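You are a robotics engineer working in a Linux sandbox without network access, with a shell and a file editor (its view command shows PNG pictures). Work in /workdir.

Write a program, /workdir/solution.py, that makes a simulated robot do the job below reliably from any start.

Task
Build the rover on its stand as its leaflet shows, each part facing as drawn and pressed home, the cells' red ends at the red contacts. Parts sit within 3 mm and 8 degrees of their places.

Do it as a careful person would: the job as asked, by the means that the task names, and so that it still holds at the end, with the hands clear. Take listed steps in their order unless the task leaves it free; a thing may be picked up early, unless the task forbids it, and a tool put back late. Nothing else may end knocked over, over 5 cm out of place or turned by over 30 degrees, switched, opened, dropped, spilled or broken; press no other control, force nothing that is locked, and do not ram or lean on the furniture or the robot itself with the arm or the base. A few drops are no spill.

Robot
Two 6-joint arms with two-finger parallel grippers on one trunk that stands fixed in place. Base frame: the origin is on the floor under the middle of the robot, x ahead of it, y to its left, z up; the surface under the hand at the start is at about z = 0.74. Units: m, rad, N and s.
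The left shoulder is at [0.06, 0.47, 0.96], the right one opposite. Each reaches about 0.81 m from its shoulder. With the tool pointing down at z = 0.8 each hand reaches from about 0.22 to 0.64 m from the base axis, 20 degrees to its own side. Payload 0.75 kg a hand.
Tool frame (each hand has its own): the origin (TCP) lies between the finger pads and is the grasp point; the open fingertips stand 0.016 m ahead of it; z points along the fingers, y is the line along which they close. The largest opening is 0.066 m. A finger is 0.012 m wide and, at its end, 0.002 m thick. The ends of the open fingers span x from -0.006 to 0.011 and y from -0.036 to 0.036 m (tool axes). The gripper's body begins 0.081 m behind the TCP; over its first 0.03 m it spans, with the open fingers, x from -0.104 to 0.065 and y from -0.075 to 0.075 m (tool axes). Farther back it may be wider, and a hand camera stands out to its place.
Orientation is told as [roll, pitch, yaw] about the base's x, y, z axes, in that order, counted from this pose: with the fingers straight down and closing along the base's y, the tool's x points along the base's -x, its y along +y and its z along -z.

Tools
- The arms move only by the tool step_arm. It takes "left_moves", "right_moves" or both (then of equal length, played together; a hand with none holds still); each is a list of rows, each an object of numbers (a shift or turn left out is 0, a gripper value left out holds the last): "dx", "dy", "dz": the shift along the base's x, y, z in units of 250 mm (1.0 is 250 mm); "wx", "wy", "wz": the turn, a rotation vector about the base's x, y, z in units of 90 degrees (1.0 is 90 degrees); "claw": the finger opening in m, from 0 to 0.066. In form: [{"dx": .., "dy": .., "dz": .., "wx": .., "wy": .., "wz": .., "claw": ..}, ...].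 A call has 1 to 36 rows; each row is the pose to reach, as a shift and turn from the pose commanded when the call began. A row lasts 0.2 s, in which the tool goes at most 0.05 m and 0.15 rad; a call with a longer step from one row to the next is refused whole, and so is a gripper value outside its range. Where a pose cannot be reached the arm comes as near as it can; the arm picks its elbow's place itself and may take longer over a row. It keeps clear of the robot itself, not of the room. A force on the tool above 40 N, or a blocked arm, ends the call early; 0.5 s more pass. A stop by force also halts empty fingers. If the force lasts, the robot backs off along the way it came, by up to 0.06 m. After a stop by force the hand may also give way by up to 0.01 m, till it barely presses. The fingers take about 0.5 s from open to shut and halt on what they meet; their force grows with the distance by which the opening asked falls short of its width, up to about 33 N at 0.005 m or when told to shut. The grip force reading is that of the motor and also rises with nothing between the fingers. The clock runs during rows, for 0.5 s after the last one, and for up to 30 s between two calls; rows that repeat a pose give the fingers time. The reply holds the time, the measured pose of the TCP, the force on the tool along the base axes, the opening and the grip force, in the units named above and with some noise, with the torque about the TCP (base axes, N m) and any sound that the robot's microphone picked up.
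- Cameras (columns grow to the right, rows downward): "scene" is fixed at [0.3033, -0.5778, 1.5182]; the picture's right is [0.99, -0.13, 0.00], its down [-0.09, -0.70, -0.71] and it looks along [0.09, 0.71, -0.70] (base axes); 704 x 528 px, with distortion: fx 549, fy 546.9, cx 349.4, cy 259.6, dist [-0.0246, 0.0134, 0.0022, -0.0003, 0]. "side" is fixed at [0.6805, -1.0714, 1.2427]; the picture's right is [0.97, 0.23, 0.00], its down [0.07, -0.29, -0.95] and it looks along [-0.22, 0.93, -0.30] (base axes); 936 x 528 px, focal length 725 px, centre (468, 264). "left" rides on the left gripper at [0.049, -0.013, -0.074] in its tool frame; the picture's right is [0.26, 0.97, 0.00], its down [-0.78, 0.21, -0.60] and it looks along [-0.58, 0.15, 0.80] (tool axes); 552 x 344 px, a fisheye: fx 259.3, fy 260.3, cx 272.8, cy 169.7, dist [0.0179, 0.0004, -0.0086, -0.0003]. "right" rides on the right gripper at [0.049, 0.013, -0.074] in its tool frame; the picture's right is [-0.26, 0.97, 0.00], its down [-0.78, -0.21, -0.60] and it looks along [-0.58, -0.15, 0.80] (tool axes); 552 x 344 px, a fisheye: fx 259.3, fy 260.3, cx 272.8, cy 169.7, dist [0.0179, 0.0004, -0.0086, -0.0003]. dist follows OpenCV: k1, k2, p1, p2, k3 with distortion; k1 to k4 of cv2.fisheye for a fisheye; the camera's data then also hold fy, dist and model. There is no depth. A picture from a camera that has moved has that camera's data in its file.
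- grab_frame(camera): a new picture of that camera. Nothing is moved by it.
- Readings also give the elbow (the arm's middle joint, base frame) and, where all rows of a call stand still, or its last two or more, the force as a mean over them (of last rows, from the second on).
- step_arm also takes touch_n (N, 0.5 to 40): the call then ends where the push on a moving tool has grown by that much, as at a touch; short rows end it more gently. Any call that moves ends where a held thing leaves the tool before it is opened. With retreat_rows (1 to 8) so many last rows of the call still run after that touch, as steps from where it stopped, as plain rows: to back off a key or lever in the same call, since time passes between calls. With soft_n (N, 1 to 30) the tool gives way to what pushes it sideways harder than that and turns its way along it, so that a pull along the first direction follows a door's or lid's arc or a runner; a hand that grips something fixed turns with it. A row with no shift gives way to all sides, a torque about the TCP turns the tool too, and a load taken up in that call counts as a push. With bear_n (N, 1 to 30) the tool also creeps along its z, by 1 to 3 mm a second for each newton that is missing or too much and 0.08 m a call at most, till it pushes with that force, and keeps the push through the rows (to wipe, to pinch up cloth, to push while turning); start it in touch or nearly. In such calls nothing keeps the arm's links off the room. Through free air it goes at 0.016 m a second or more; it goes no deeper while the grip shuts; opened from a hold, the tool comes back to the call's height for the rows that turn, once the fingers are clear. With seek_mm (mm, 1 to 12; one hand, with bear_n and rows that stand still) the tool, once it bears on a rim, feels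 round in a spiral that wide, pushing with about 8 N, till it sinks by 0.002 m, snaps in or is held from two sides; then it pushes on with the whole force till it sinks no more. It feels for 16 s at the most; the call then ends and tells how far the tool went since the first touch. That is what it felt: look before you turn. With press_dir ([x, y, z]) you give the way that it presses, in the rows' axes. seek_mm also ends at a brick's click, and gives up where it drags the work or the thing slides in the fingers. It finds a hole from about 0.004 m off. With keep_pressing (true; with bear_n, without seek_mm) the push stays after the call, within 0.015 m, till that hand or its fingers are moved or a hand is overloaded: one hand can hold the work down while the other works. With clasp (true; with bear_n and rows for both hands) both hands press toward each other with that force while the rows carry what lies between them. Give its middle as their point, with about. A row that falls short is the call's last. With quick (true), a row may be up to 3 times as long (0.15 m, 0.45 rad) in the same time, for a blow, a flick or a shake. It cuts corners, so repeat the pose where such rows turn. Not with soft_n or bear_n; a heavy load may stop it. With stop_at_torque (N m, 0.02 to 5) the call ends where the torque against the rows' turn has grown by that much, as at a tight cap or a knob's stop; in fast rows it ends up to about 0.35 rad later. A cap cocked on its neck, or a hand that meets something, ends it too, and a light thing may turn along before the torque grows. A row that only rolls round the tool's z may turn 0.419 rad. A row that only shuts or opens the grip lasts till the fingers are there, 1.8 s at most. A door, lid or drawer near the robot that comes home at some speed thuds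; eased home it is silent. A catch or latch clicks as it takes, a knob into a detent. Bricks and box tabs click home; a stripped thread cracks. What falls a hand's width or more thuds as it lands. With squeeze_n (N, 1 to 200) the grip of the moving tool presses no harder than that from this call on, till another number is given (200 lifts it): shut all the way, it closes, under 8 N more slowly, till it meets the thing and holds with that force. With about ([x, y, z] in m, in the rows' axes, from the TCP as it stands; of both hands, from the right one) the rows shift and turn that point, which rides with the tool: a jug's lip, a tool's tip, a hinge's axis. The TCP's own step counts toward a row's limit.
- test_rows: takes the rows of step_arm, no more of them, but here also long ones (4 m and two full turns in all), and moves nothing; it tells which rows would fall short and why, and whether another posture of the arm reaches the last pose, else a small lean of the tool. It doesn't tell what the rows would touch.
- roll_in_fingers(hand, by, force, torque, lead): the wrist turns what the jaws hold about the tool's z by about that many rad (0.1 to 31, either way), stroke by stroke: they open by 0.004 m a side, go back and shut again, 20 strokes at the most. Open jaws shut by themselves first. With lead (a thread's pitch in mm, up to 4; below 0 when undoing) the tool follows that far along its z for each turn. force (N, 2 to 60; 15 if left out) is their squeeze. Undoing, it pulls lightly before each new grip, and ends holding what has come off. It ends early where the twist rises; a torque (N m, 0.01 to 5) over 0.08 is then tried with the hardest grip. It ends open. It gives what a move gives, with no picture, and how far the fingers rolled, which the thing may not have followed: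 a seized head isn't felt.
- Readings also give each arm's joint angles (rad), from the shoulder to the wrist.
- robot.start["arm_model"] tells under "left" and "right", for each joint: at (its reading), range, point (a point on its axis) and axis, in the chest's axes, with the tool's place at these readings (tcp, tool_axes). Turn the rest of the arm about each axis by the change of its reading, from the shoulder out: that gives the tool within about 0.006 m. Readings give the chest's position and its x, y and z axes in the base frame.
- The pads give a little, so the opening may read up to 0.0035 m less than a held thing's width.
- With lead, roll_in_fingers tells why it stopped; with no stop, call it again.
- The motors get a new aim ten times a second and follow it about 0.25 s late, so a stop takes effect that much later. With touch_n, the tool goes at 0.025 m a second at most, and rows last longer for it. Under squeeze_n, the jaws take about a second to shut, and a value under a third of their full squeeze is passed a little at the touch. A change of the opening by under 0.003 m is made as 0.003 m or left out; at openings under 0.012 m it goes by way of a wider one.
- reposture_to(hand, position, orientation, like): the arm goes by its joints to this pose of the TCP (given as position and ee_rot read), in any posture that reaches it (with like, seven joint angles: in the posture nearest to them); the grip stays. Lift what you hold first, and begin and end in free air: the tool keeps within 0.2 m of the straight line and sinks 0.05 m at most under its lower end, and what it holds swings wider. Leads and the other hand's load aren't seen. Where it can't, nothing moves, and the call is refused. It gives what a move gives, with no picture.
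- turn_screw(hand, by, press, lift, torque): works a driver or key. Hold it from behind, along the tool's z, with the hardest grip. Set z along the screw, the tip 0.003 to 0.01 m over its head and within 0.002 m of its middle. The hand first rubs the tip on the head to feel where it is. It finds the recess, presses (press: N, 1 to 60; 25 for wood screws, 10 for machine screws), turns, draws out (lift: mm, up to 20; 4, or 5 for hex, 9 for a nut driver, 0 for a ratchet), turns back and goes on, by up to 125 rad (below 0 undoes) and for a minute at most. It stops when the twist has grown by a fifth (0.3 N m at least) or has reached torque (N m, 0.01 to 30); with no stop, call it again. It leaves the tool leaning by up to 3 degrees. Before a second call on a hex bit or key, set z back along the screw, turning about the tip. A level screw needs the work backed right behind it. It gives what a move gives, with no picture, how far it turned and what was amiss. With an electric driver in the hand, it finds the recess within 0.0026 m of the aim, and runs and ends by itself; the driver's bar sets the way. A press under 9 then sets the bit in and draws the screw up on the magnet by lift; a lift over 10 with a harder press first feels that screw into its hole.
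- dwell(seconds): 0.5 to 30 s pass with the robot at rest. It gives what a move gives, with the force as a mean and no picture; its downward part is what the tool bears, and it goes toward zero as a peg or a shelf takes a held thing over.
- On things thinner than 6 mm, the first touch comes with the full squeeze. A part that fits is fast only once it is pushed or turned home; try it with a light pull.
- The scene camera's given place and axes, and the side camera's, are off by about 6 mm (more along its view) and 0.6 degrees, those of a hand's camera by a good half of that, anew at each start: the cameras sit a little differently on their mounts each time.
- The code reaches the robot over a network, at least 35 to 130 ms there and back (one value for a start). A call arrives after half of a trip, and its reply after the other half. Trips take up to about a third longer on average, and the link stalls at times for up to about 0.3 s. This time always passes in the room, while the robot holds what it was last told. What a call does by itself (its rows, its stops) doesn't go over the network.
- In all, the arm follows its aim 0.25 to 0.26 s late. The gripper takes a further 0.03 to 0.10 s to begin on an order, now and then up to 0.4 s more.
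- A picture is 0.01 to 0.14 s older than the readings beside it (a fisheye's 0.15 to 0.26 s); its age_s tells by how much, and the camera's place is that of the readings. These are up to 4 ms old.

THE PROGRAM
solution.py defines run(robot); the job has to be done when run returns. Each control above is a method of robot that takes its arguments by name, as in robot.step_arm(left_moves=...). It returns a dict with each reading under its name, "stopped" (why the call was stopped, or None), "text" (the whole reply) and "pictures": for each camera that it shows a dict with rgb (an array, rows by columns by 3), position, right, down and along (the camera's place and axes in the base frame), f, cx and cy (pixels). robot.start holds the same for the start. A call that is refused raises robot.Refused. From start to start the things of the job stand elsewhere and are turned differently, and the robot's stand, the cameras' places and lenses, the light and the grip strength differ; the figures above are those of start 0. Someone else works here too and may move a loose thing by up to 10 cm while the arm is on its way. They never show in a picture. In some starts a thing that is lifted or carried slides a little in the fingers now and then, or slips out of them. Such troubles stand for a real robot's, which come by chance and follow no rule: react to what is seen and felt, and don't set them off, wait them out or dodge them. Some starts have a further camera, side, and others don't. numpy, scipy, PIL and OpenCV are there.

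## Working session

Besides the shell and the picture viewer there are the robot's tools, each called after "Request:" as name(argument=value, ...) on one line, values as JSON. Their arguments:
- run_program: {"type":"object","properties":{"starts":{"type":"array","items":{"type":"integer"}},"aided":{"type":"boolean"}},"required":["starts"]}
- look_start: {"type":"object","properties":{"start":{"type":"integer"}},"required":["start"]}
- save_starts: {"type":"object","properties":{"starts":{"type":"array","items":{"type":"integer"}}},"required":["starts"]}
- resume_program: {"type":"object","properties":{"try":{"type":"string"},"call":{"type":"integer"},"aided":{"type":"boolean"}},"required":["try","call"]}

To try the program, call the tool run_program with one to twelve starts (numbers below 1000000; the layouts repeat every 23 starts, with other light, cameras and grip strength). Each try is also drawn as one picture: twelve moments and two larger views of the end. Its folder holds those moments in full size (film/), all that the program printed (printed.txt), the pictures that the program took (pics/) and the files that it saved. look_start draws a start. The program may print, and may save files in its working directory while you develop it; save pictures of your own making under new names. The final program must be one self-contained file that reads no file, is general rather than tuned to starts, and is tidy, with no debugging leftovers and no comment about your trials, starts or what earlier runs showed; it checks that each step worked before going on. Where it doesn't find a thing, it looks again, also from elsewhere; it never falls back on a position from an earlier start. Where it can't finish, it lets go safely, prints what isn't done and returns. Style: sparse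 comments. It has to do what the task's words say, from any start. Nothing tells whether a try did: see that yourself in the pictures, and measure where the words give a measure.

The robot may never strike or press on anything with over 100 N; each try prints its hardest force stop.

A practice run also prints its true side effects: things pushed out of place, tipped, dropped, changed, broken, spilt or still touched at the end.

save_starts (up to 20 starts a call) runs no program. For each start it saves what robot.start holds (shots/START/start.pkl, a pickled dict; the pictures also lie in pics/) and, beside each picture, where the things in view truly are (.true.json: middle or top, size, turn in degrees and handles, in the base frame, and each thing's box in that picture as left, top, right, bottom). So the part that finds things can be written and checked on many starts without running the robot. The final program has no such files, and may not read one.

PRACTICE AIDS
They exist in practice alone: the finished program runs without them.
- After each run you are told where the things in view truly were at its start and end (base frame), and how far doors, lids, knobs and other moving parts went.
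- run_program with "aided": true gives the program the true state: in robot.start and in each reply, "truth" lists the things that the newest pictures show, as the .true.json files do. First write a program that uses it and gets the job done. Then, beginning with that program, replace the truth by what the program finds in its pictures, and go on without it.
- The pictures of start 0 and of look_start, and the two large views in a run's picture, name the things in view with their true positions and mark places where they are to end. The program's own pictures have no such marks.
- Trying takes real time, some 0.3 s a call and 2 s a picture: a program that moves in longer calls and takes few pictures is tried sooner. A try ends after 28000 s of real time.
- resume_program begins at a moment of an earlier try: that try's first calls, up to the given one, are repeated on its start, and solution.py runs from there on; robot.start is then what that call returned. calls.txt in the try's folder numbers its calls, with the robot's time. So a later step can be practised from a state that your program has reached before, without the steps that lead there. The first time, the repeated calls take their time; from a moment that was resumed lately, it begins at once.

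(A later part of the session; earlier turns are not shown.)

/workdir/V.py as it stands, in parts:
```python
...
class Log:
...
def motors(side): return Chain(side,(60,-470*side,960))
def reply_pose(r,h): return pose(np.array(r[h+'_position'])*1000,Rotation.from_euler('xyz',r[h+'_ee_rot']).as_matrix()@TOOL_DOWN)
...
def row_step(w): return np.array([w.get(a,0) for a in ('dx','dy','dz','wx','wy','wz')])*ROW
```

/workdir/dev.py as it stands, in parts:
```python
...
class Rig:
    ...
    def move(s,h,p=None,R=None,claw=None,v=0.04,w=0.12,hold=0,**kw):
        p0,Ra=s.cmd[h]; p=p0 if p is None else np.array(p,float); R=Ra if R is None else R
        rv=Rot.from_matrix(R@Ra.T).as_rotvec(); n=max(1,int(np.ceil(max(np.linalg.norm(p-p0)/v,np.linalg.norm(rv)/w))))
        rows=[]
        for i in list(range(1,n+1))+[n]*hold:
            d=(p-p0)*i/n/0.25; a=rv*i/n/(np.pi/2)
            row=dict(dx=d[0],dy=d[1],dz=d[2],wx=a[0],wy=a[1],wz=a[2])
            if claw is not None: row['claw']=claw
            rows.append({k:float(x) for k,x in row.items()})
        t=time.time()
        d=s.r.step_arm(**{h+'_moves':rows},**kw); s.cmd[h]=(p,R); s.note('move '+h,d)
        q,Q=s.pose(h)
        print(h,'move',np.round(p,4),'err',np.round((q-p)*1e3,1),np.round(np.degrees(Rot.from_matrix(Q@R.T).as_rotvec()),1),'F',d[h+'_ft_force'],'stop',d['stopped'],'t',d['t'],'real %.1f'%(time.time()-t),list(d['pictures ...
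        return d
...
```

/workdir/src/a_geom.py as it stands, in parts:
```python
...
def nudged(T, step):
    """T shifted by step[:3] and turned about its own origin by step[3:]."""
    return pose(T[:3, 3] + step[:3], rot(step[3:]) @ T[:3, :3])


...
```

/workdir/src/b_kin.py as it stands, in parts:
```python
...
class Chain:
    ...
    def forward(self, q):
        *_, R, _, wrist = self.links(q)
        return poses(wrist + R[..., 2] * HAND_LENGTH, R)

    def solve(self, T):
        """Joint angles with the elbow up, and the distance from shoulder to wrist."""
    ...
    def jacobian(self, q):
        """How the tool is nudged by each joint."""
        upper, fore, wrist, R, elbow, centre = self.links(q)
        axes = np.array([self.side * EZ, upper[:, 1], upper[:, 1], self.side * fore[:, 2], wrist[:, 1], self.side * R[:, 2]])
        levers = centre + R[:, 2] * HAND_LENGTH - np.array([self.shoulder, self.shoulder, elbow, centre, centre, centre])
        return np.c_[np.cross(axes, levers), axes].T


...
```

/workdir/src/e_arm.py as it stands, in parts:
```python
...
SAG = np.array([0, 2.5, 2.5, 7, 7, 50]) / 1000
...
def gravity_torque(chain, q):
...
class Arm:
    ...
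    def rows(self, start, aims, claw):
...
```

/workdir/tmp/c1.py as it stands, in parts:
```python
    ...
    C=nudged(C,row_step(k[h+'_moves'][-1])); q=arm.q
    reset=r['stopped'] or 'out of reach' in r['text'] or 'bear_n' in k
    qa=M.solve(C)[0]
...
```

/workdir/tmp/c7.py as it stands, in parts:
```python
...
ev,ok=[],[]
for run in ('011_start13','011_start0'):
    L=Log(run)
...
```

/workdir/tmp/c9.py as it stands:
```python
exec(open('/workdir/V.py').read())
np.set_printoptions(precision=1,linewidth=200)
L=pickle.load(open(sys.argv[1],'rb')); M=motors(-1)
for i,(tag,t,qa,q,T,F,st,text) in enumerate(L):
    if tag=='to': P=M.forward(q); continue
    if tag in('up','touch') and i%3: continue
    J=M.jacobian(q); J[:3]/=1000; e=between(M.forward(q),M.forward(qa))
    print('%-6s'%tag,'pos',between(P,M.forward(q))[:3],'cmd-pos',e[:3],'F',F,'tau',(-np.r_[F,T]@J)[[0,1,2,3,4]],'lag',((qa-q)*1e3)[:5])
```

```bash
cd /workdir; OMP_NUM_THREADS=1 python tmp/c9.py runs/013_start13/log.pkl 2>&1 | cut -c1-200 | head -130; OMP_NUM_THREADS=1 python tmp/c2.py runs/012_start13/log.pkl
```

```text
down   pos [ 0.  -0.2 -3.3] cmd-pos [ 1.1 -0.4  2.9] F [ 1.2 -0.3  1.2] tau [0.  0.6 0.7 0.  0.2] lag [ 0.2 -9.3  3.  -0.1 -4.1]
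down   pos [ 0.1 -0.2 -6.4] cmd-pos [ 1.  -0.4  3. ] F [0.6 0.  1.3] tau [0.1 0.5 0.4 0.  0. ] lag [ 0.3 -9.8  3.5 -0.1 -4.1]
down   pos [-0.6  0.  -8.5] cmd-pos [ 1.7 -0.6  2.1] F [0.6 0.2 1.7] tau [ 0.1  0.6  0.4  0.  -0. ] lag [ 0.2 -6.   0.7 -0.1 -5.2]
down   pos [ -1.9   0.3 -13. ] cmd-pos [ 3.  -0.9  3.6] F [-0.8  0.7  1.1] tau [ 0.2  0.2 -0.3  0.1 -0.3] lag [ -0.5 -10.3   1.3   1.2  -9. ]
down   pos [ -1.    0.  -15.4] cmd-pos [ 2.1 -0.6  3. ] F [ 0.4 -0.5  0.9] tau [-0.1  0.3  0.3 -0.1 -0. ] lag [ 0.2 -8.4  0.7 -1.  -4.7]
down   pos [ -0.7  -0.1 -18.1] cmd-pos [ 1.8 -0.5  2.7] F [ 0.2 -0.3  1.9] tau [-0.1  0.7  0.4 -0.  -0.1] lag [ 0.2 -8.3  2.2 -1.  -6.2]
down   pos [ -0.8   0.1 -20.5] cmd-pos [ 1.9 -0.7  2.1] F [-0.2  0.3  1.9] tau [ 0.   0.5  0.1  0.1 -0.2] lag [ 0.6 -6.5  1.7 -1.  -7.6]
down   pos [ -1.    0.2 -24.4] cmd-pos [ 2.1 -0.8  3. ] F [ 0.8 -0.4  0.9] tau [-0.1  0.4  0.5 -0.   0.1] lag [ 0.5 -9.3  2.7 -0.4 -7.9]
down   pos [ -1.1   0.1 -27. ] cmd-pos [ 2.2 -0.7  2.6] F [-0.7  0.9  0.9] tau [ 0.2  0.1 -0.3  0.1 -0.2] lag [ 0.2 -8.2  2.5 -0.4 -8.9]
down   pos [ -1.3   0.3 -30.4] cmd-pos [ 2.4 -0.9  3. ] F [ 1.7 -0.7  0.9] tau [-0.1  0.6  0.9 -0.   0.3] lag [ 0.6 -8.8  1.5 -0.4 -7.3]
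down   pos [ -1.4   0.3 -31.7] cmd-pos [ 2.5 -0.9  1.3] F [-2.2  1.7  9.3] tau [ 0.3  2.9  0.5  0.2 -0.6] lag [  0.5  -4.    1.1  -0.4 -11.6]
down   pos [ -1.3   0.3 -31.8] cmd-pos [ 2.4 -0.9 -1.6] F [-6.9  1.7 18.1] tau [-0.1  5.1 -0.1 -0.  -1.7] lag [  0.6   3.5   1.4  -0.4 -19.5]
down   pos [ -1.2   0.4 -31.9] cmd-pos [ 2.3 -1.  -4.5] F [-10.4   3.2  27.7] tau [ 0.1  7.9 -0.1  0.  -2.5] lag [  1.1  12.1  -0.5  -1.  -24. ]
up     pos [ -1.3   0.3 -31.9] cmd-pos [ 2.4 -0.9 -1.5] F [-7.3  1.5 20.6] tau [-0.3  6.1  0.3 -0.  -1.6] lag [  0.8   4.2  -0.5  -1.  -16. ]
up     pos [ -1.6   0.2 -31.6] cmd-pos [ 2.7 -0.8  7.2] F [ 1.9 -1.2  0.5] tau [-0.2  0.7  1.2 -0.1  0.5] lag [  0.6 -19.3   0.2  -2.    4.8]
up     pos [ -4.9   1.2 -27. ] cmd-pos [ 6.  -1.8 11.6] F [ 1.5 -0.6 -2.3] tau [-0.  -0.4  0.4 -0.1  0.4] lag [  0.5 -30.5  -1.1  -1.7   0.6]
up     pos [ -5.5   1.3 -18.3] cmd-pos [ 6.6 -1.9 11.9] F [ 1.6 -0.1 -2.8] tau [ 0.2 -0.6  0.3  0.   0.4] lag [  0.2 -30.8  -2.1  -1.4  -1.2]
touch  pos [ -6.1   1.1 -12.1] cmd-pos [ 7.2 -1.7  9.7] F [0.7 0.3 0.4] tau [0.2 0.2 0.3 0.1 0.1] lag [ -1.1 -22.9  -6.1  -0.6  -3.3]
touch  pos [ -3.5   0.6 -13.2] cmd-pos [ 4.6 -1.2  4.8] F [-1.1  0.2  0.7] tau [-0.  -0.  -0.4 -0.  -0.3] lag [ -0.1 -10.6  -4.4  -1.1  -4.6]
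touch  pos [ -2.9   0.4 -18.6] cmd-pos [ 4.  -1.   4.2] F [-0.6  0.5  0.4] tau [ 0.1 -0.1 -0.3  0.  -0.2] lag [-0.5 -9.8 -2.9 -0.2 -5. ]
touch  pos [ -2.4   0.2 -23.6] cmd-pos [ 3.5 -0.8  3.2] F [0.5 0.  1.4] tau [ 0.   0.5  0.4  0.  -0. ] lag [ 0.3 -7.7 -1.7 -2.8 -6.8]
touch  pos [ -1.7   0.3 -29.1] cmd-pos [ 2.8 -0.9  2.7] F [ 1.2 -0.1  1.1] tau [0.1 0.6 0.7 0.  0.2] lag [ 0.1 -5.5 -3.6 -0.  -1.4]
pure   pos [ -2.3   0.4 -31.8] cmd-pos [ 1.9 -0.6 -0.3] F [-3.   0.6 10. ] tau [-0.1  3.1  0.5 -0.  -0.6] lag [ 0.2  2.1 -2.7 -1.  -6.3]
pure   pos [ -2.3   0.4 -31.8] cmd-pos [ 0.5 -0.1 -2. ] F [-1.9  1.3 14.3] tau [ 0.3  4.8  1.5  0.1 -0.6] lag [ 0.2  5.8 -0.9 -1.  -6.4]
pure   pos [ -2.2   0.4 -31.9] cmd-pos [-1.1  0.3 -3.6] F [-1.9  0.7 18.9] tau [ 0.   6.5  2.4  0.  -0.6] lag [-0.7  8.9  1.8  2.1 -7.3]
pure   pos [ -2.2   0.4 -31.9] cmd-pos [-2.6  0.8 -5.3] F [-2.4  0.5 23.3] tau [-0.1  8.1  3.   0.  -0.7] lag [-0.7 12.6  3.5  2.1 -7.3]
pure   pos [ -2.2   0.4 -31.9] cmd-pos [-4.1  1.2 -7. ] F [-3.   0.  24.2] tau [-0.3  8.4  3.  -0.1 -0.6] lag [-0.9 16.7  4.5  2.6 -6. ]
up     pos [ -2.4   0.3 -31.8] cmd-pos [-3.9  1.3 -1.1] F [ 1.6 -0.3 12.3] tau [ 0.1  5.   3.  -0.   0.4] lag [-1.1  0.6  5.2  2.1  8.4]
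up     pos [ -9.1   2.4 -31.7] cmd-pos [ 2.8 -0.8  7.8] F [ 1.9 -0.2 -1.1] tau [0.2 0.1 0.8 0.  0.5] lag [ -0.6 -23.    3.7   0.8   0.2]
up     pos [-11.5   3.  -26.9] cmd-pos [ 5.2 -1.4 12. ] F [ 1.5 -1.3 -1.2] tau [-0.3  0.   0.7 -0.1  0.5] lag [ -0.9 -33.3   1.2   0.7   2.6]
up     pos [-12.2   3.2 -17.5] cmd-pos [ 5.9 -1.6 11.6] F [ 0.7 -0.2 -2.2] tau [ 0.  -0.6  0.  -0.   0.3] lag [ -1.6 -31.2  -1.    2.4   0.2]
touch  pos [-11.6   2.8 -15.6] cmd-pos [ 5.3 -1.2  8.7] F [ 1.1 -0.3 -0.2] tau [0.  0.  0.4 0.  0.1] lag [ -1.8 -23.1  -1.3   1.4  -3.1]
touch  pos [ -9.2   2.  -16.1] cmd-pos [ 2.9 -0.4  3.2] F [-0.4 -0.1  1.1] tau [-0.1  0.3 -0.  -0.  -0.1] lag [-2.3 -8.8  0.1  2.5 -6.4]
touch  pos [ -9.    2.2 -21.9] cmd-pos [ 2.7 -0.6  3. ] F [1.1 0.4 1. ] tau [0.3 0.5 0.5 0.1 0.1] lag [-1.9 -7.9 -0.7  3.4 -4.7]
touch  pos [ -9.4   2.2 -27.2] cmd-pos [ 3.1 -0.6  2.3] F [-0.5  1.2  1.1] tau [ 0.4  0.2 -0.3  0.1 -0.3] lag [-2.3 -5.3 -2.1  3.5 -5.8]
soft10 pos [ -9.    2.5 -31.8] cmd-pos [ 2.7 -0.9  2.9] F [-2.1 -1.2  9.4] tau [-0.6  3.1  0.9 -0.2 -0.4] lag [-1.2 -7.6 -0.8  3.5 -4.9]
soft20 pos [ -9.3   2.4 -32. ] cmd-pos [ 3.  -0.8  3.1] F [-1.9 -0.3 20. ] tau [-0.3  6.9  2.6 -0.1 -0.5] lag [ -1.8  -0.2 -16.6   4.   21.3]
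soft20 pos [ -9.3   2.4 -31.9] cmd-pos [ 3.  -0.8  3. ] F [-1.3 -1.6 20.6] tau [-0.7  7.3  3.1 -0.2 -0.3] lag [ -1.8   0.  -16.6   4.   21. ]
stay   pos [ -9.3   2.4 -31.9] cmd-pos [ 3.  -0.8  3. ] F [-1.5 -0.6 20.2] tau [-0.4  7.   2.8 -0.1 -0.5] lag [ -2.1   0.8 -18.2   5.   23.8]
up     pos [-13.    3.4 -31.7] cmd-pos [ 6.7 -1.8 14.8] F [ 3.7 -0.8  1.7] tau [0.1 1.5 2.1 0.  0.9] lag [ -1.5 -29.5 -21.3   2.   40.9]
up     pos [-17.2   4.6 -24.5] cmd-pos [10.9 -3.  19.6] F [ 1.9 -0.9 -1.7] tau [-0.1 -0.1  0.7 -0.   0.5] lag [ -2.1 -39.7 -26.8   3.   38.7]
up     pos [-18.2   5.4 -12.9] cmd-pos [11.9 -3.8 20. ] F [ 1.5 -0.5 -2.1] tau [-0.  -0.4  0.4  0.   0.4] lag [ -1.  -37.3 -32.6   3.5  39.9]
down   pos [-0.8  0.3 -4.7] cmd-pos [-2.7  1.6 -5.2] F [-1.7 -0.5  0.6] tau [-0.5  0.  -0.3 -0.2 -0.4] lag [-1.   2.1 13.7 -1.8 -6.2]
down   pos [-0.4  1.  -7.2] cmd-pos [-3.1  0.9 -5.7] F [0.  0.1 1.5] tau [ 0.1  0.8  0.3  0.  -0.1] lag [ 0.6  4.2 11.4 -2.3 -3.7]
down   pos [  0.    0.9 -11. ] cmd-pos [-3.5  1.  -4.9] F [-1.1  1.1  1. ] tau [ 0.4  0.3 -0.2  0.1 -0.3] lag [ 0.6  1.  15.  -2.3 -4.1]
down   pos [  0.3   0.6 -13.8] cmd-pos [-3.8  1.3 -5.1] F [ 0.3 -0.3  0.8] tau [-0.1  0.4  0.3 -0.  -0. ] lag [ 0.1  0.6 16.6 -2.1 -4.3]
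down   pos [  0.2   0.8 -16.8] cmd-pos [-3.7  1.1 -5.1] F [-0.7  0.6  1.4] tau [ 0.2  0.6  0.1  0.1 -0.2] lag [ 0.4  1.5 14.8 -2.1 -3.4]
down   pos [ -0.    1.2 -19.8] cmd-pos [-3.5  0.7 -5.1] F [-1.9 -0.5  1.1] tau [-0.6  0.2 -0.3 -0.2 -0.4] lag [  0.7  -1.3  20.5  -1.  -10.7]
down   pos [  0.1   0.9 -21.9] cmd-pos [-3.6  1.  -6. ] F [0.3 0.1 1.3] tau [ 0.1  0.7  0.4  0.  -0. ] lag [ 0.7  1.9 17.2 -2.6 -8.2]
down   pos [  0.8   0.7 -23.3] cmd-pos [-4.3  1.2 -7.6] F [1.2 0.3 0.8] tau [0.4 0.6 0.5 0.2 0.1] lag [ 0.3  4.9 16.7 -1.6 -6.8]
down   pos [  0.5   0.8 -26. ] cmd-pos [-4.   1.1 -7.9] F [ 1.  -0.1  0.5] tau [0.1 0.3 0.3 0.1 0. ] lag [ 0.2  9.2  9.1 -1.1 -1.6]
down   pos [  0.8   0.8 -28.1] cmd-pos [-4.3  1.1 -8.8] F [0.5 0.5 1.2] tau [ 0.4  0.7  0.4  0.1 -0. ] lag [ 0.3  9.5 11.8 -1.1 -4.5]
down   pos [ -0.7   1.  -33.5] cmd-pos [-2.8  0.9 -6.4] F [-0.3  0.9  1.2] tau [ 0.5  0.5  0.1  0.1 -0.1] lag [ 0.6  6.4  9.6 -2.8 -6.1]
down   pos [  0.5   1.  -34.8] cmd-pos [-4.   0.9 -8.1] F [-0.1 -1.1  1.8] tau [-0.6  1.   0.5 -0.2  0. ] lag [ 0.7  8.5 11.3 -1.6 -5. ]
down   pos [ -0.    1.  -38.1] cmd-pos [-3.5  0.9 -7.8] F [0.4 0.4 1.1] tau [ 0.2  0.6  0.3  0.1 -0. ] lag [ 0.6  8.7  9.9 -2.1 -5.8]
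down   pos [  0.3   0.9 -40.3] cmd-pos [-3.8  1.  -8.6] F [ 1.3 -0.1  1.2] tau [0.1 0.9 0.7 0.1 0.2] lag [ 0.4 10.7  8.7 -1.6 -4.6]
down   pos [  0.3   1.1 -41.5] cmd-pos [ -3.8   0.8 -10.4] F [-6.8  1.9  7.3] tau [ 0.1  2.7 -0.1  0.  -1.4] lag [ 0.8 14.4  7.6 -1.6 -7.2]
down   pos [  0.3   1.1 -41.6] cmd-pos [ -3.8   0.8 -13.3] F [-5.3  1.  10.5] tau [-0.2  4.7  1.1 -0.1 -1.3] lag [  0.8  19.9   6.7  -1.6 -11.8]
down   pos [  0.4   1.1 -41.7] cmd-pos [ -3.9   0.8 -16.2] F [-9.3  3.4 14.9] tau [ 0.6  6.2  1.   0.2 -2.3] lag [  0.8  25.    6.6  -1.6 -16.8]
down   pos [  0.5   1.2 -41.8] cmd-pos [ -4.    0.7 -19.1] F [-11.    2.4  20.7] tau [-0.2  9.2  2.1 -0.1 -2.6] lag [  1.5  32.7   1.2  -3.1 -16.7]
down   pos [  0.6   1.2 -42. ] cmd-pos [ -4.1   0.7 -21.9] F [-13.2   4.5  24.6] tau [ 0.6 10.8  2.3  0.2 -3.3] lag [  1.6  37.7   0.9  -3.1 -21.4]
up     pos [  0.6   1.2 -41.9] cmd-pos [ -4.1   0.7 -19. ] F [-11.8   2.8  22.5] tau [-0.1 10.   2.3 -0.1 -2.8] lag [  1.6  32.    2.2  -3.1 -17. ]
up     pos [  0.4   1.1 -41.7] cmd-pos [ -3.9   0.8 -10.2] F [-5.3  0.9 12.7] tau [-0.3  6.1  1.9 -0.1 -1.2] lag [ 1.3 16.   3.6 -3.1 -2.4]
up     pos [ -1.3   1.4 -41.3] cmd-pos [-2.2  0.5 -1.6] F [-0.5  0.2  0.6] tau [ 0.   0.3  0.1 -0.  -0. ] lag [ 1.   1.5  2.6 -2.9  5.9]
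up     pos [ -4.3   2.3 -41.3] cmd-pos [ 0.8 -0.4  7.4] F [ 0.2 -0.9 -0.5] tau [-0.5 -0.1  0.1 -0.1  0.2] lag [  1.7 -15.9   6.   -4.1   2.6]
touch  pos [ -5.7   2.6 -40.5] cmd-pos [ 2.2 -0.7 10.6] F [ 4.  -1.8 -0.9] tau [-0.5  0.3  1.  -0.2  0.8] lag [  1.6 -22.4   7.8  -4.1  -0.9]
touch  pos [ -4.3   2.2 -39.9] cmd-pos [ 0.8 -0.3  4. ] F [ 2.6 -0.3  0.4] tau [0.2 0.7 0.8 0.  0.4] lag [ 1.4 -9.1  4.3 -3.8 -1.5]
touch  pos [ -1.9   1.8 -39.8] cmd-pos [-1.6  0.1 -2.1] F [ 2.7 -0.9  0.3] tau [-0.1  0.6  0.8 -0.   0.4] lag [ 1.6 -0.3  8.  -3.3 -3.8]
touch  pos [ -0.6   1.4 -40.8] cmd-pos [-2.9  0.5 -7.1] F [1.  0.1 1.1] tau [0.2 0.7 0.5 0.1 0.1] lag [ 1.7 11.5  1.8 -4.2  0.1]
pure   pos [ -0.7   1.3 -41.8] cmd-pos [ -4.9   1.1 -14.2] F [-6.2  1.1 11.7] tau [-0.2  5.3  1.3 -0.1 -1.3] lag [ 1.4 25.2 -0.9 -3.7 -0.4]
pure   pos [ -0.6   1.4 -41.9] cmd-pos [ -7.1   1.6 -18.1] F [-4.3  1.2 18.3] tau [ 0.1  9.3  3.6 -0.  -1.1] lag [ 1.6 30.4  2.7 -3.7 -0.5]
pure   pos [ -0.6   1.4 -41.9] cmd-pos [ -9.2   2.1 -22.2] F [-6.5  2.4 18.5] tau [ 0.4  9.   3.   0.1 -1.5] lag [ 2.1 38.5  0.7 -5.3  4.5]
pure   pos [ -0.6   1.4 -42. ] cmd-pos [-11.4   2.7 -26.1] F [-4.1  1.3 21.6] tau [ 0.1 11.2  4.5 -0.  -1.1] lag [ 2.1 44.1  3.6 -5.3  4.8]
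pure   pos [ -0.6   1.4 -42. ] cmd-pos [-13.6   3.2 -30.1] F [-3.   1.3 23.4] tau [ 0.3 12.5  5.4  0.  -0.9] lag [ 2.1 49.9  6.4 -5.3  4.9]
up     pos [ -0.7   1.4 -41.9] cmd-pos [-13.5   3.2 -24.2] F [ 2.5 -0.2 18.1] tau [ 0.2 10.8  5.8  0.   0.4] lag [ 2.  38.4  8.8 -5.3 14. ]
up     pos [ -1.    1.3 -41.6] cmd-pos [-13.2   3.3 -15.5] F [ 9.4 -2.   7.5] tau [0.2 6.4 5.2 0.  2.1] lag [ 1.9 20.6 13.9 -5.9 24.7]
up     pos [ -5.9   2.7 -41.6] cmd-pos [-8.3  1.9 -6.5] F [ 9.1 -3.   4.2] tau [-0.4  4.5  4.2 -0.2  2.1] lag [ 1.7  6.1 11.5 -4.2 18.6]
up     pos [-10.8   4.1 -41.4] cmd-pos [-3.4  0.5  2.3] F [ 7.6 -1.6  1. ] tau [0.2 2.3 2.8 0.  1.7] lag [ 2.3 -5.   2.5 -5.2 18.4]
touch  pos [-13.8   5.1 -41.2] cmd-pos [-0.4 -0.5  1.1] F [ 1.5 -1.3  0.4] tau [-0.5  0.5  0.6 -0.2  0.3] lag [ 2.9 -1.6 -0.5 -5.7  3.6]
touch  pos [-12.8   4.7 -41.5] cmd-pos [-1.4 -0.1 -4.6] F [-1.1 -0.1  6.5] tau [-0.2  3.3  1.3 -0.1 -0.4] lag [ 2.2  8.3 -0.2 -4.4 -1.7]
soft10 pos [-12.8   4.8 -41.6] cmd-pos [-1.4 -0.2 -4.5] F [-2.4  0.1 11.6] tau [-0.3  5.9  2.3 -0.1 -0.7] lag [ 2.8 12.4 -8.9 -5.5  7.2]
soft20 pos [-13.    4.8 -41.8] cmd-pos [-1.2 -0.2 -4.3] F [-6.3  1.5 19.8] tau [-0.   9.7  3.3 -0.  -1.5] lag [  2.1  30.9 -46.7  -3.7  45.7]
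soft20 pos [-13.1   4.8 -41.8] cmd-pos [-1.1 -0.2 -4.3] F [-5.   1.6 20.5] tau [ 0.2 10.3  3.8  0.1 -1.3] lag [  2.4  35.3 -55.5  -4.8  54.5]
stay   pos [-13.1   4.8 -41.8] cmd-pos [-1.1 -0.2 -4.3] F [-4.8  1.1 20.9] tau [-0.  10.6  4.1 -0.  -1.1] lag [  2.4  35.3 -55.5  -4.8  54.5]
up     pos [-13.3   4.7 -41.7] cmd-pos [-0.9 -0.1  3.6] F [ 1.5 -0.7 12.6] tau [-0.2  7.4  4.  -0.1  0.3] lag [  2.1  21.8 -56.3  -4.8  68.8]
up     pos [-14.8   5.  -41.6] cmd-pos [ 0.6 -0.4 15.5] F [ 7.8 -1.6  3. ] tau [0.2 3.5 3.5 0.  1.7] lag [  1.8   2.5 -59.6  -4.2  85. ]
up     pos [-21.2   6.6 -41.3] cmd-pos [ 7.  -2.  27.2] F [ 7.3 -1.7 -2.7] tau [0.1 0.1 1.7 0.  1.6] lag [  2.1 -15.5 -65.3  -4.9  77. ]
```

View /workdir/tmp/a.png

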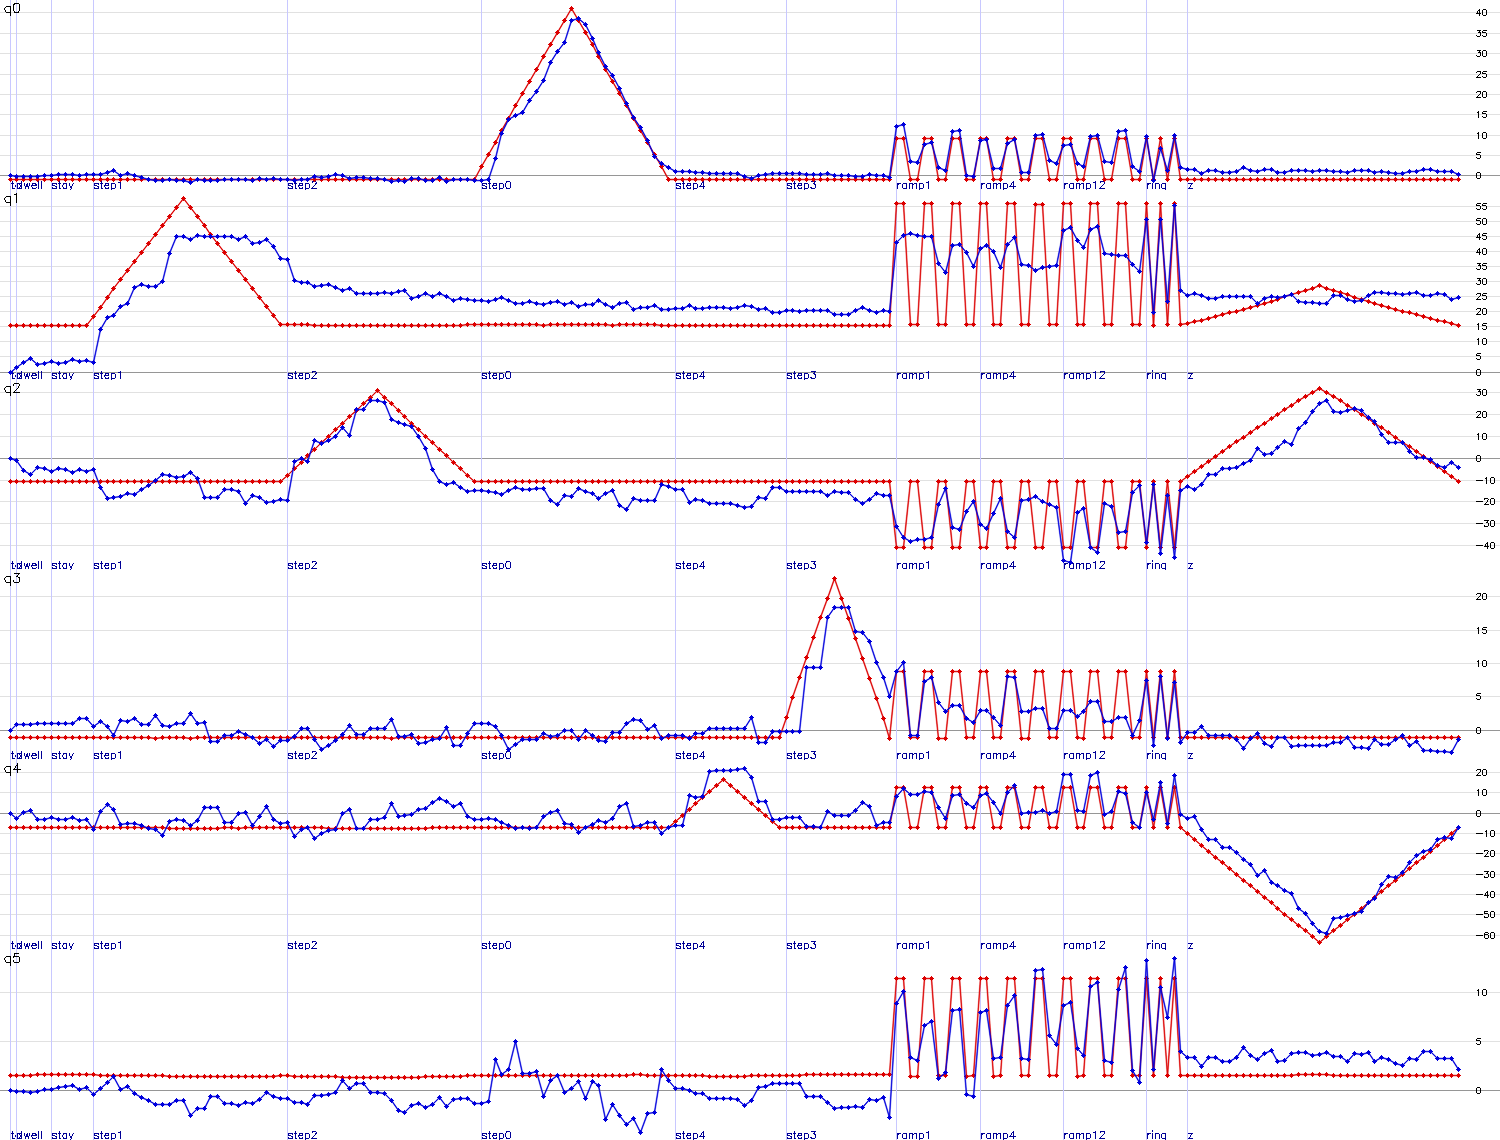

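```bash
cd /workdir; cat > tmp/d1.py <<'EOF'
exec(open('/workdir/V.py').read())
np.set_printoptions(precision=1,linewidth=200)
# reconstruct the command over stretches without resets; fit lag = offset - sag*tau + play*sign
for run in ('011_start0','011_start13'):
    L=Log(run)
    for h,side in (('left',-1),('right',1)):
        M=motors(side); C=None; rows=[]; seg=0; last=None
        for k,r in L.calls:
            if r is None: continue
            P=reply_pose(r,h); q=M.solve(P)[0]
            mv=k.get(h+'_moves')
            if C is None or r['stopped'] or 'out of reach' in r['text'] or ('bear_n' in k and mv):
                C=M.forward(q-SAG*gravity_torque(M,q)); seg+=1; last=q; continue
            if not mv: continue
            qs=np.array([M.solve(nudged(C,row_step(w)))[0] for w in mv]); C=nudged(C,row_step(mv[-1]))
            if len(qs)>3 and np.abs(qs[-1]-qs[-2]).max()<1e-6:
                rows.append((seg,qs[-1]-q,gravity_torque(M,q),qs[-1]-qs[-4],q-last))
            last=q
        seg=np.array([x[0] for x in rows]); lag,tau,d,tot=(np.array([x[i] for x in rows]) for i in (1,2,3,4))
        for j in range(6):
            ok=(np.abs(d[:,j])>0.004)&(d[:,j]*tot[:,j]>0)&(np.abs(tot[:,j])>0.03)&(np.abs(lag[:,j])<.1)
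            s=np.sign(d[ok,j]); A=np.c_[s,s*np.abs(tau[ok,j]),tau[ok,j],np.eye(seg.max()+1)[seg[ok]]]
            x=np.linalg.lstsq(A,lag[ok,j]*1e3,rcond=None)[0]; res=lag[ok,j]*1e3-A@x
            print(run,h,j,'n',ok.sum(),'play %.1f + %.2f*|tau|  sag %.1f'%tuple(x[:3]),'tau %.1f..%.1f'%(tau[:,j].min(),tau[:,j].max()),'res %.1f'%res.std())
EOF
OMP_NUM_THREADS=1 python tmp/d1.py
```

```text
011_start0 left 0 n 58 play 0.7 + 0.00*|tau|  sag 0.0 tau 0.0..0.0 res 12.9
011_start0 left 1 n 80 play -16.6 + 3.74*|tau|  sag -0.1 tau 2.2..9.4 res 21.0
011_start0 left 2 n 65 play 13.7 + -2.90*|tau|  sag -12.8 tau 1.6..3.8 res 20.3
011_start0 left 3 n 62 play 0.4 + 7.02*|tau|  sag -24.7 tau -0.5..0.5 res 12.6
011_start0 left 4 n 69 play 5.3 + -21.16*|tau|  sag 9.2 tau -0.6..0.3 res 14.3
011_start0 left 5 n 57 play 2.1 + 175.22*|tau|  sag 336.8 tau -0.1..0.1 res 18.6
011_start0 right 0 n 41 play 1.5 + -0.00*|tau|  sag -0.0 tau 0.0..0.0 res 4.8
011_start0 right 1 n 54 play -3.2 + 2.27*|tau|  sag -1.4 tau 2.2..9.3 res 10.4
011_start0 right 2 n 47 play 21.1 + -4.15*|tau|  sag -4.8 tau 2.3..3.9 res 9.7
011_start0 right 3 n 36 play -2.5 + 13.11*|tau|  sag -2.2 tau -0.4..0.5 res 13.8
011_start0 right 4 n 49 play 2.4 + 29.98*|tau|  sag 0.1 tau -0.4..0.4 res 8.6
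011_start0 right 5 n 38 play 6.5 + -68.34*|tau|  sag -32.8 tau -0.1..0.1 res 12.8
011_start13 left 0 n 52 play -0.2 + 0.00*|tau|  sag -0.0 tau 0.0..0.0 res 7.4
011_start13 left 1 n 77 play -14.1 + 4.06*|tau|  sag 0.8 tau 2.0..9.7 res 19.0
011_start13 left 2 n 74 play 24.0 + -6.70*|tau|  sag -6.9 tau 2.2..3.9 res 22.7
011_start13 left 3 n 60 play 0.1 + 33.67*|tau|  sag 18.3 tau -0.5..0.5 res 15.9
011_start13 left 4 n 55 play 3.3 + -25.01*|tau|  sag 22.5 tau -0.4..0.4 res 19.5
011_start13 left 5 n 58 play -5.6 + 210.66*|tau|  sag -143.4 tau -0.1..0.1 res 23.6
011_start13 right 0 n 47 play 0.8 + 0.00*|tau|  sag 0.0 tau 0.0..0.0 res 12.9
011_start13 right 1 n 62 play -12.3 + 3.66*|tau|  sag -2.4 tau 2.1..9.5 res 12.0
011_start13 right 2 n 53 play 12.7 + -0.85*|tau|  sag -6.2 tau 1.1..4.0 res 12.9
011_start13 right 3 n 51 play 4.8 + 9.86*|tau|  sag 9.2 tau -0.5..0.5 res 10.7
011_start13 right 4 n 45 play 1.8 + 8.21*|tau|  sag 4.8 tau -0.5..0.5 res 10.8
011_start13 right 5 n 52 play 9.3 + -139.50*|tau|  sag -75.5 tau -0.1..0.1 res 18.5
```

```bash
cd /workdir; cat > tmp/d1.py <<'EOF'
exec(open('/workdir/V.py').read())
np.set_printoptions(precision=1,linewidth=200)
for run in ('011_start0','011_start13'):
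    L=Log(run)
    for h,side in (('left',-1),('right',1)):
        M=motors(side); C=None; rows=[]; seg=0; last=None
        for k,r in L.calls:
            if r is None: continue
            P=reply_pose(r,h); q=M.solve(P)[0]
            mv=k.get(h+'_moves')
            if C is None or r['stopped'] or 'out of reach' in r['text'] or ('bear_n' in k and mv):
                C=M.forward(q-SAG*gravity_torque(M,q)); seg+=1; last=q; continue
            if not mv: continue
            qs=np.array([M.solve(nudged(C,row_step(w)))[0] for w in mv]); C=nudged(C,row_step(mv[-1]))
            if len(qs)>3 and np.abs(qs[-1]-qs[-2]).max()<1e-6 and abs(r[h+'_ft_force'][2])<4:
                B=np.eye(6); B[3:,3:]=P[:3,:3]
                rows.append((seg,qs[-1]-q,gravity_torque(M,q),qs[-1]-qs[-4],q-last,np.linalg.solve(M.jacobian(q),B)))
            last=q
        seg=np.array([x[0] for x in rows]); lag,tau,d,tot,Ji=(np.array([x[i] for x in rows]) for i in (1,2,3,4,5))
        A=[];y=[];J=[]
        for n in range(len(rows)):
            for j in range(6):
                if abs(d[n,j])>0.003 and d[n,j]*tot[n,j]>0 and abs(tot[n,j])>0.03 and abs(lag[n,j])<.2:
                    a=np.zeros(18+6*(seg.max()+1)); s=np.sign(d[n,j]); a[3*j:3*j+3]=s,s*abs(tau[n,j])*(j in(1,2)),tau[n,j]; a[18+6*seg[n]:24+6*seg[n]]=Ji[n,j]*(1,1,1,.005,.005,.005)*1e3
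                    A.append(a); y.append(lag[n,j]*1e3); J.append(j)
        A,y,J=np.array(A),np.array(y),np.array(J); w=np.ones(len(y))
        for _ in range(6):
            x=np.linalg.solve((A.T*w)@A+1e-3*np.eye(A.shape[1]),(A.T*w)@y); res=y-A@x; w=1/(1+(res/5)**2)
        for j in range(6): print(run,h,j,'n',(J==j).sum(),'play %.1f + %.2f*|tau|  sag %.1f'%tuple(x[3*j:3*j+3]),'mad %.1f'%(1.48*np.median(np.abs(res[J==j]))))
EOF
OMP_NUM_THREADS=1 python tmp/d1.py
```

```text
011_start0 left 0 n 60 play 1.5 + 0.00*|tau|  sag 0.0 mad 1.6
011_start0 left 1 n 81 play 3.9 + 1.42*|tau|  sag -2.5 mad 2.3
011_start0 left 2 n 73 play 4.7 + 1.13*|tau|  sag -2.8 mad 3.0
011_start0 left 3 n 64 play 2.8 + 0.00*|tau|  sag -8.7 mad 2.9
011_start0 left 4 n 75 play 3.3 + 0.00*|tau|  sag -2.7 mad 2.1
011_start0 left 5 n 60 play 3.1 + 0.00*|tau|  sag -20.0 mad 2.3
011_start0 right 0 n 41 play 0.4 + 0.00*|tau|  sag 0.0 mad 2.0
011_start0 right 1 n 53 play 7.8 + 0.96*|tau|  sag -2.9 mad 2.8
011_start0 right 2 n 55 play 18.4 + -3.66*|tau|  sag -2.3 mad 3.5
011_start0 right 3 n 35 play 1.0 + 0.00*|tau|  sag -17.6 mad 3.1
011_start0 right 4 n 51 play 2.8 + 0.00*|tau|  sag -7.6 mad 3.6
011_start0 right 5 n 37 play 2.6 + 0.00*|tau|  sag -18.6 mad 3.3
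011_start13 left 0 n 57 play 0.8 + 0.00*|tau|  sag 0.0 mad 3.2
011_start13 left 1 n 81 play 2.6 + 1.51*|tau|  sag -2.7 mad 4.0
011_start13 left 2 n 77 play 15.6 + -2.99*|tau|  sag -2.2 mad 4.9
011_start13 left 3 n 61 play 2.5 + 0.00*|tau|  sag -12.7 mad 3.1
011_start13 left 4 n 63 play 3.2 + 0.00*|tau|  sag -11.0 mad 4.6
011_start13 left 5 n 60 play 2.3 + 0.00*|tau|  sag -6.7 mad 3.9
011_start13 right 0 n 48 play 2.3 + 0.00*|tau|  sag 0.0 mad 3.5
011_start13 right 1 n 66 play 2.4 + 1.66*|tau|  sag -2.4 mad 4.0
011_start13 right 2 n 57 play -6.0 + 4.22*|tau|  sag -2.4 mad 3.4
011_start13 right 3 n 53 play 2.8 + 0.00*|tau|  sag -13.1 mad 2.8
011_start13 right 4 n 48 play 4.2 + 0.00*|tau|  sag -5.6 mad 3.0
011_start13 right 5 n 57 play 2.2 + 0.00*|tau|  sag 4.2 mad 3.9
```

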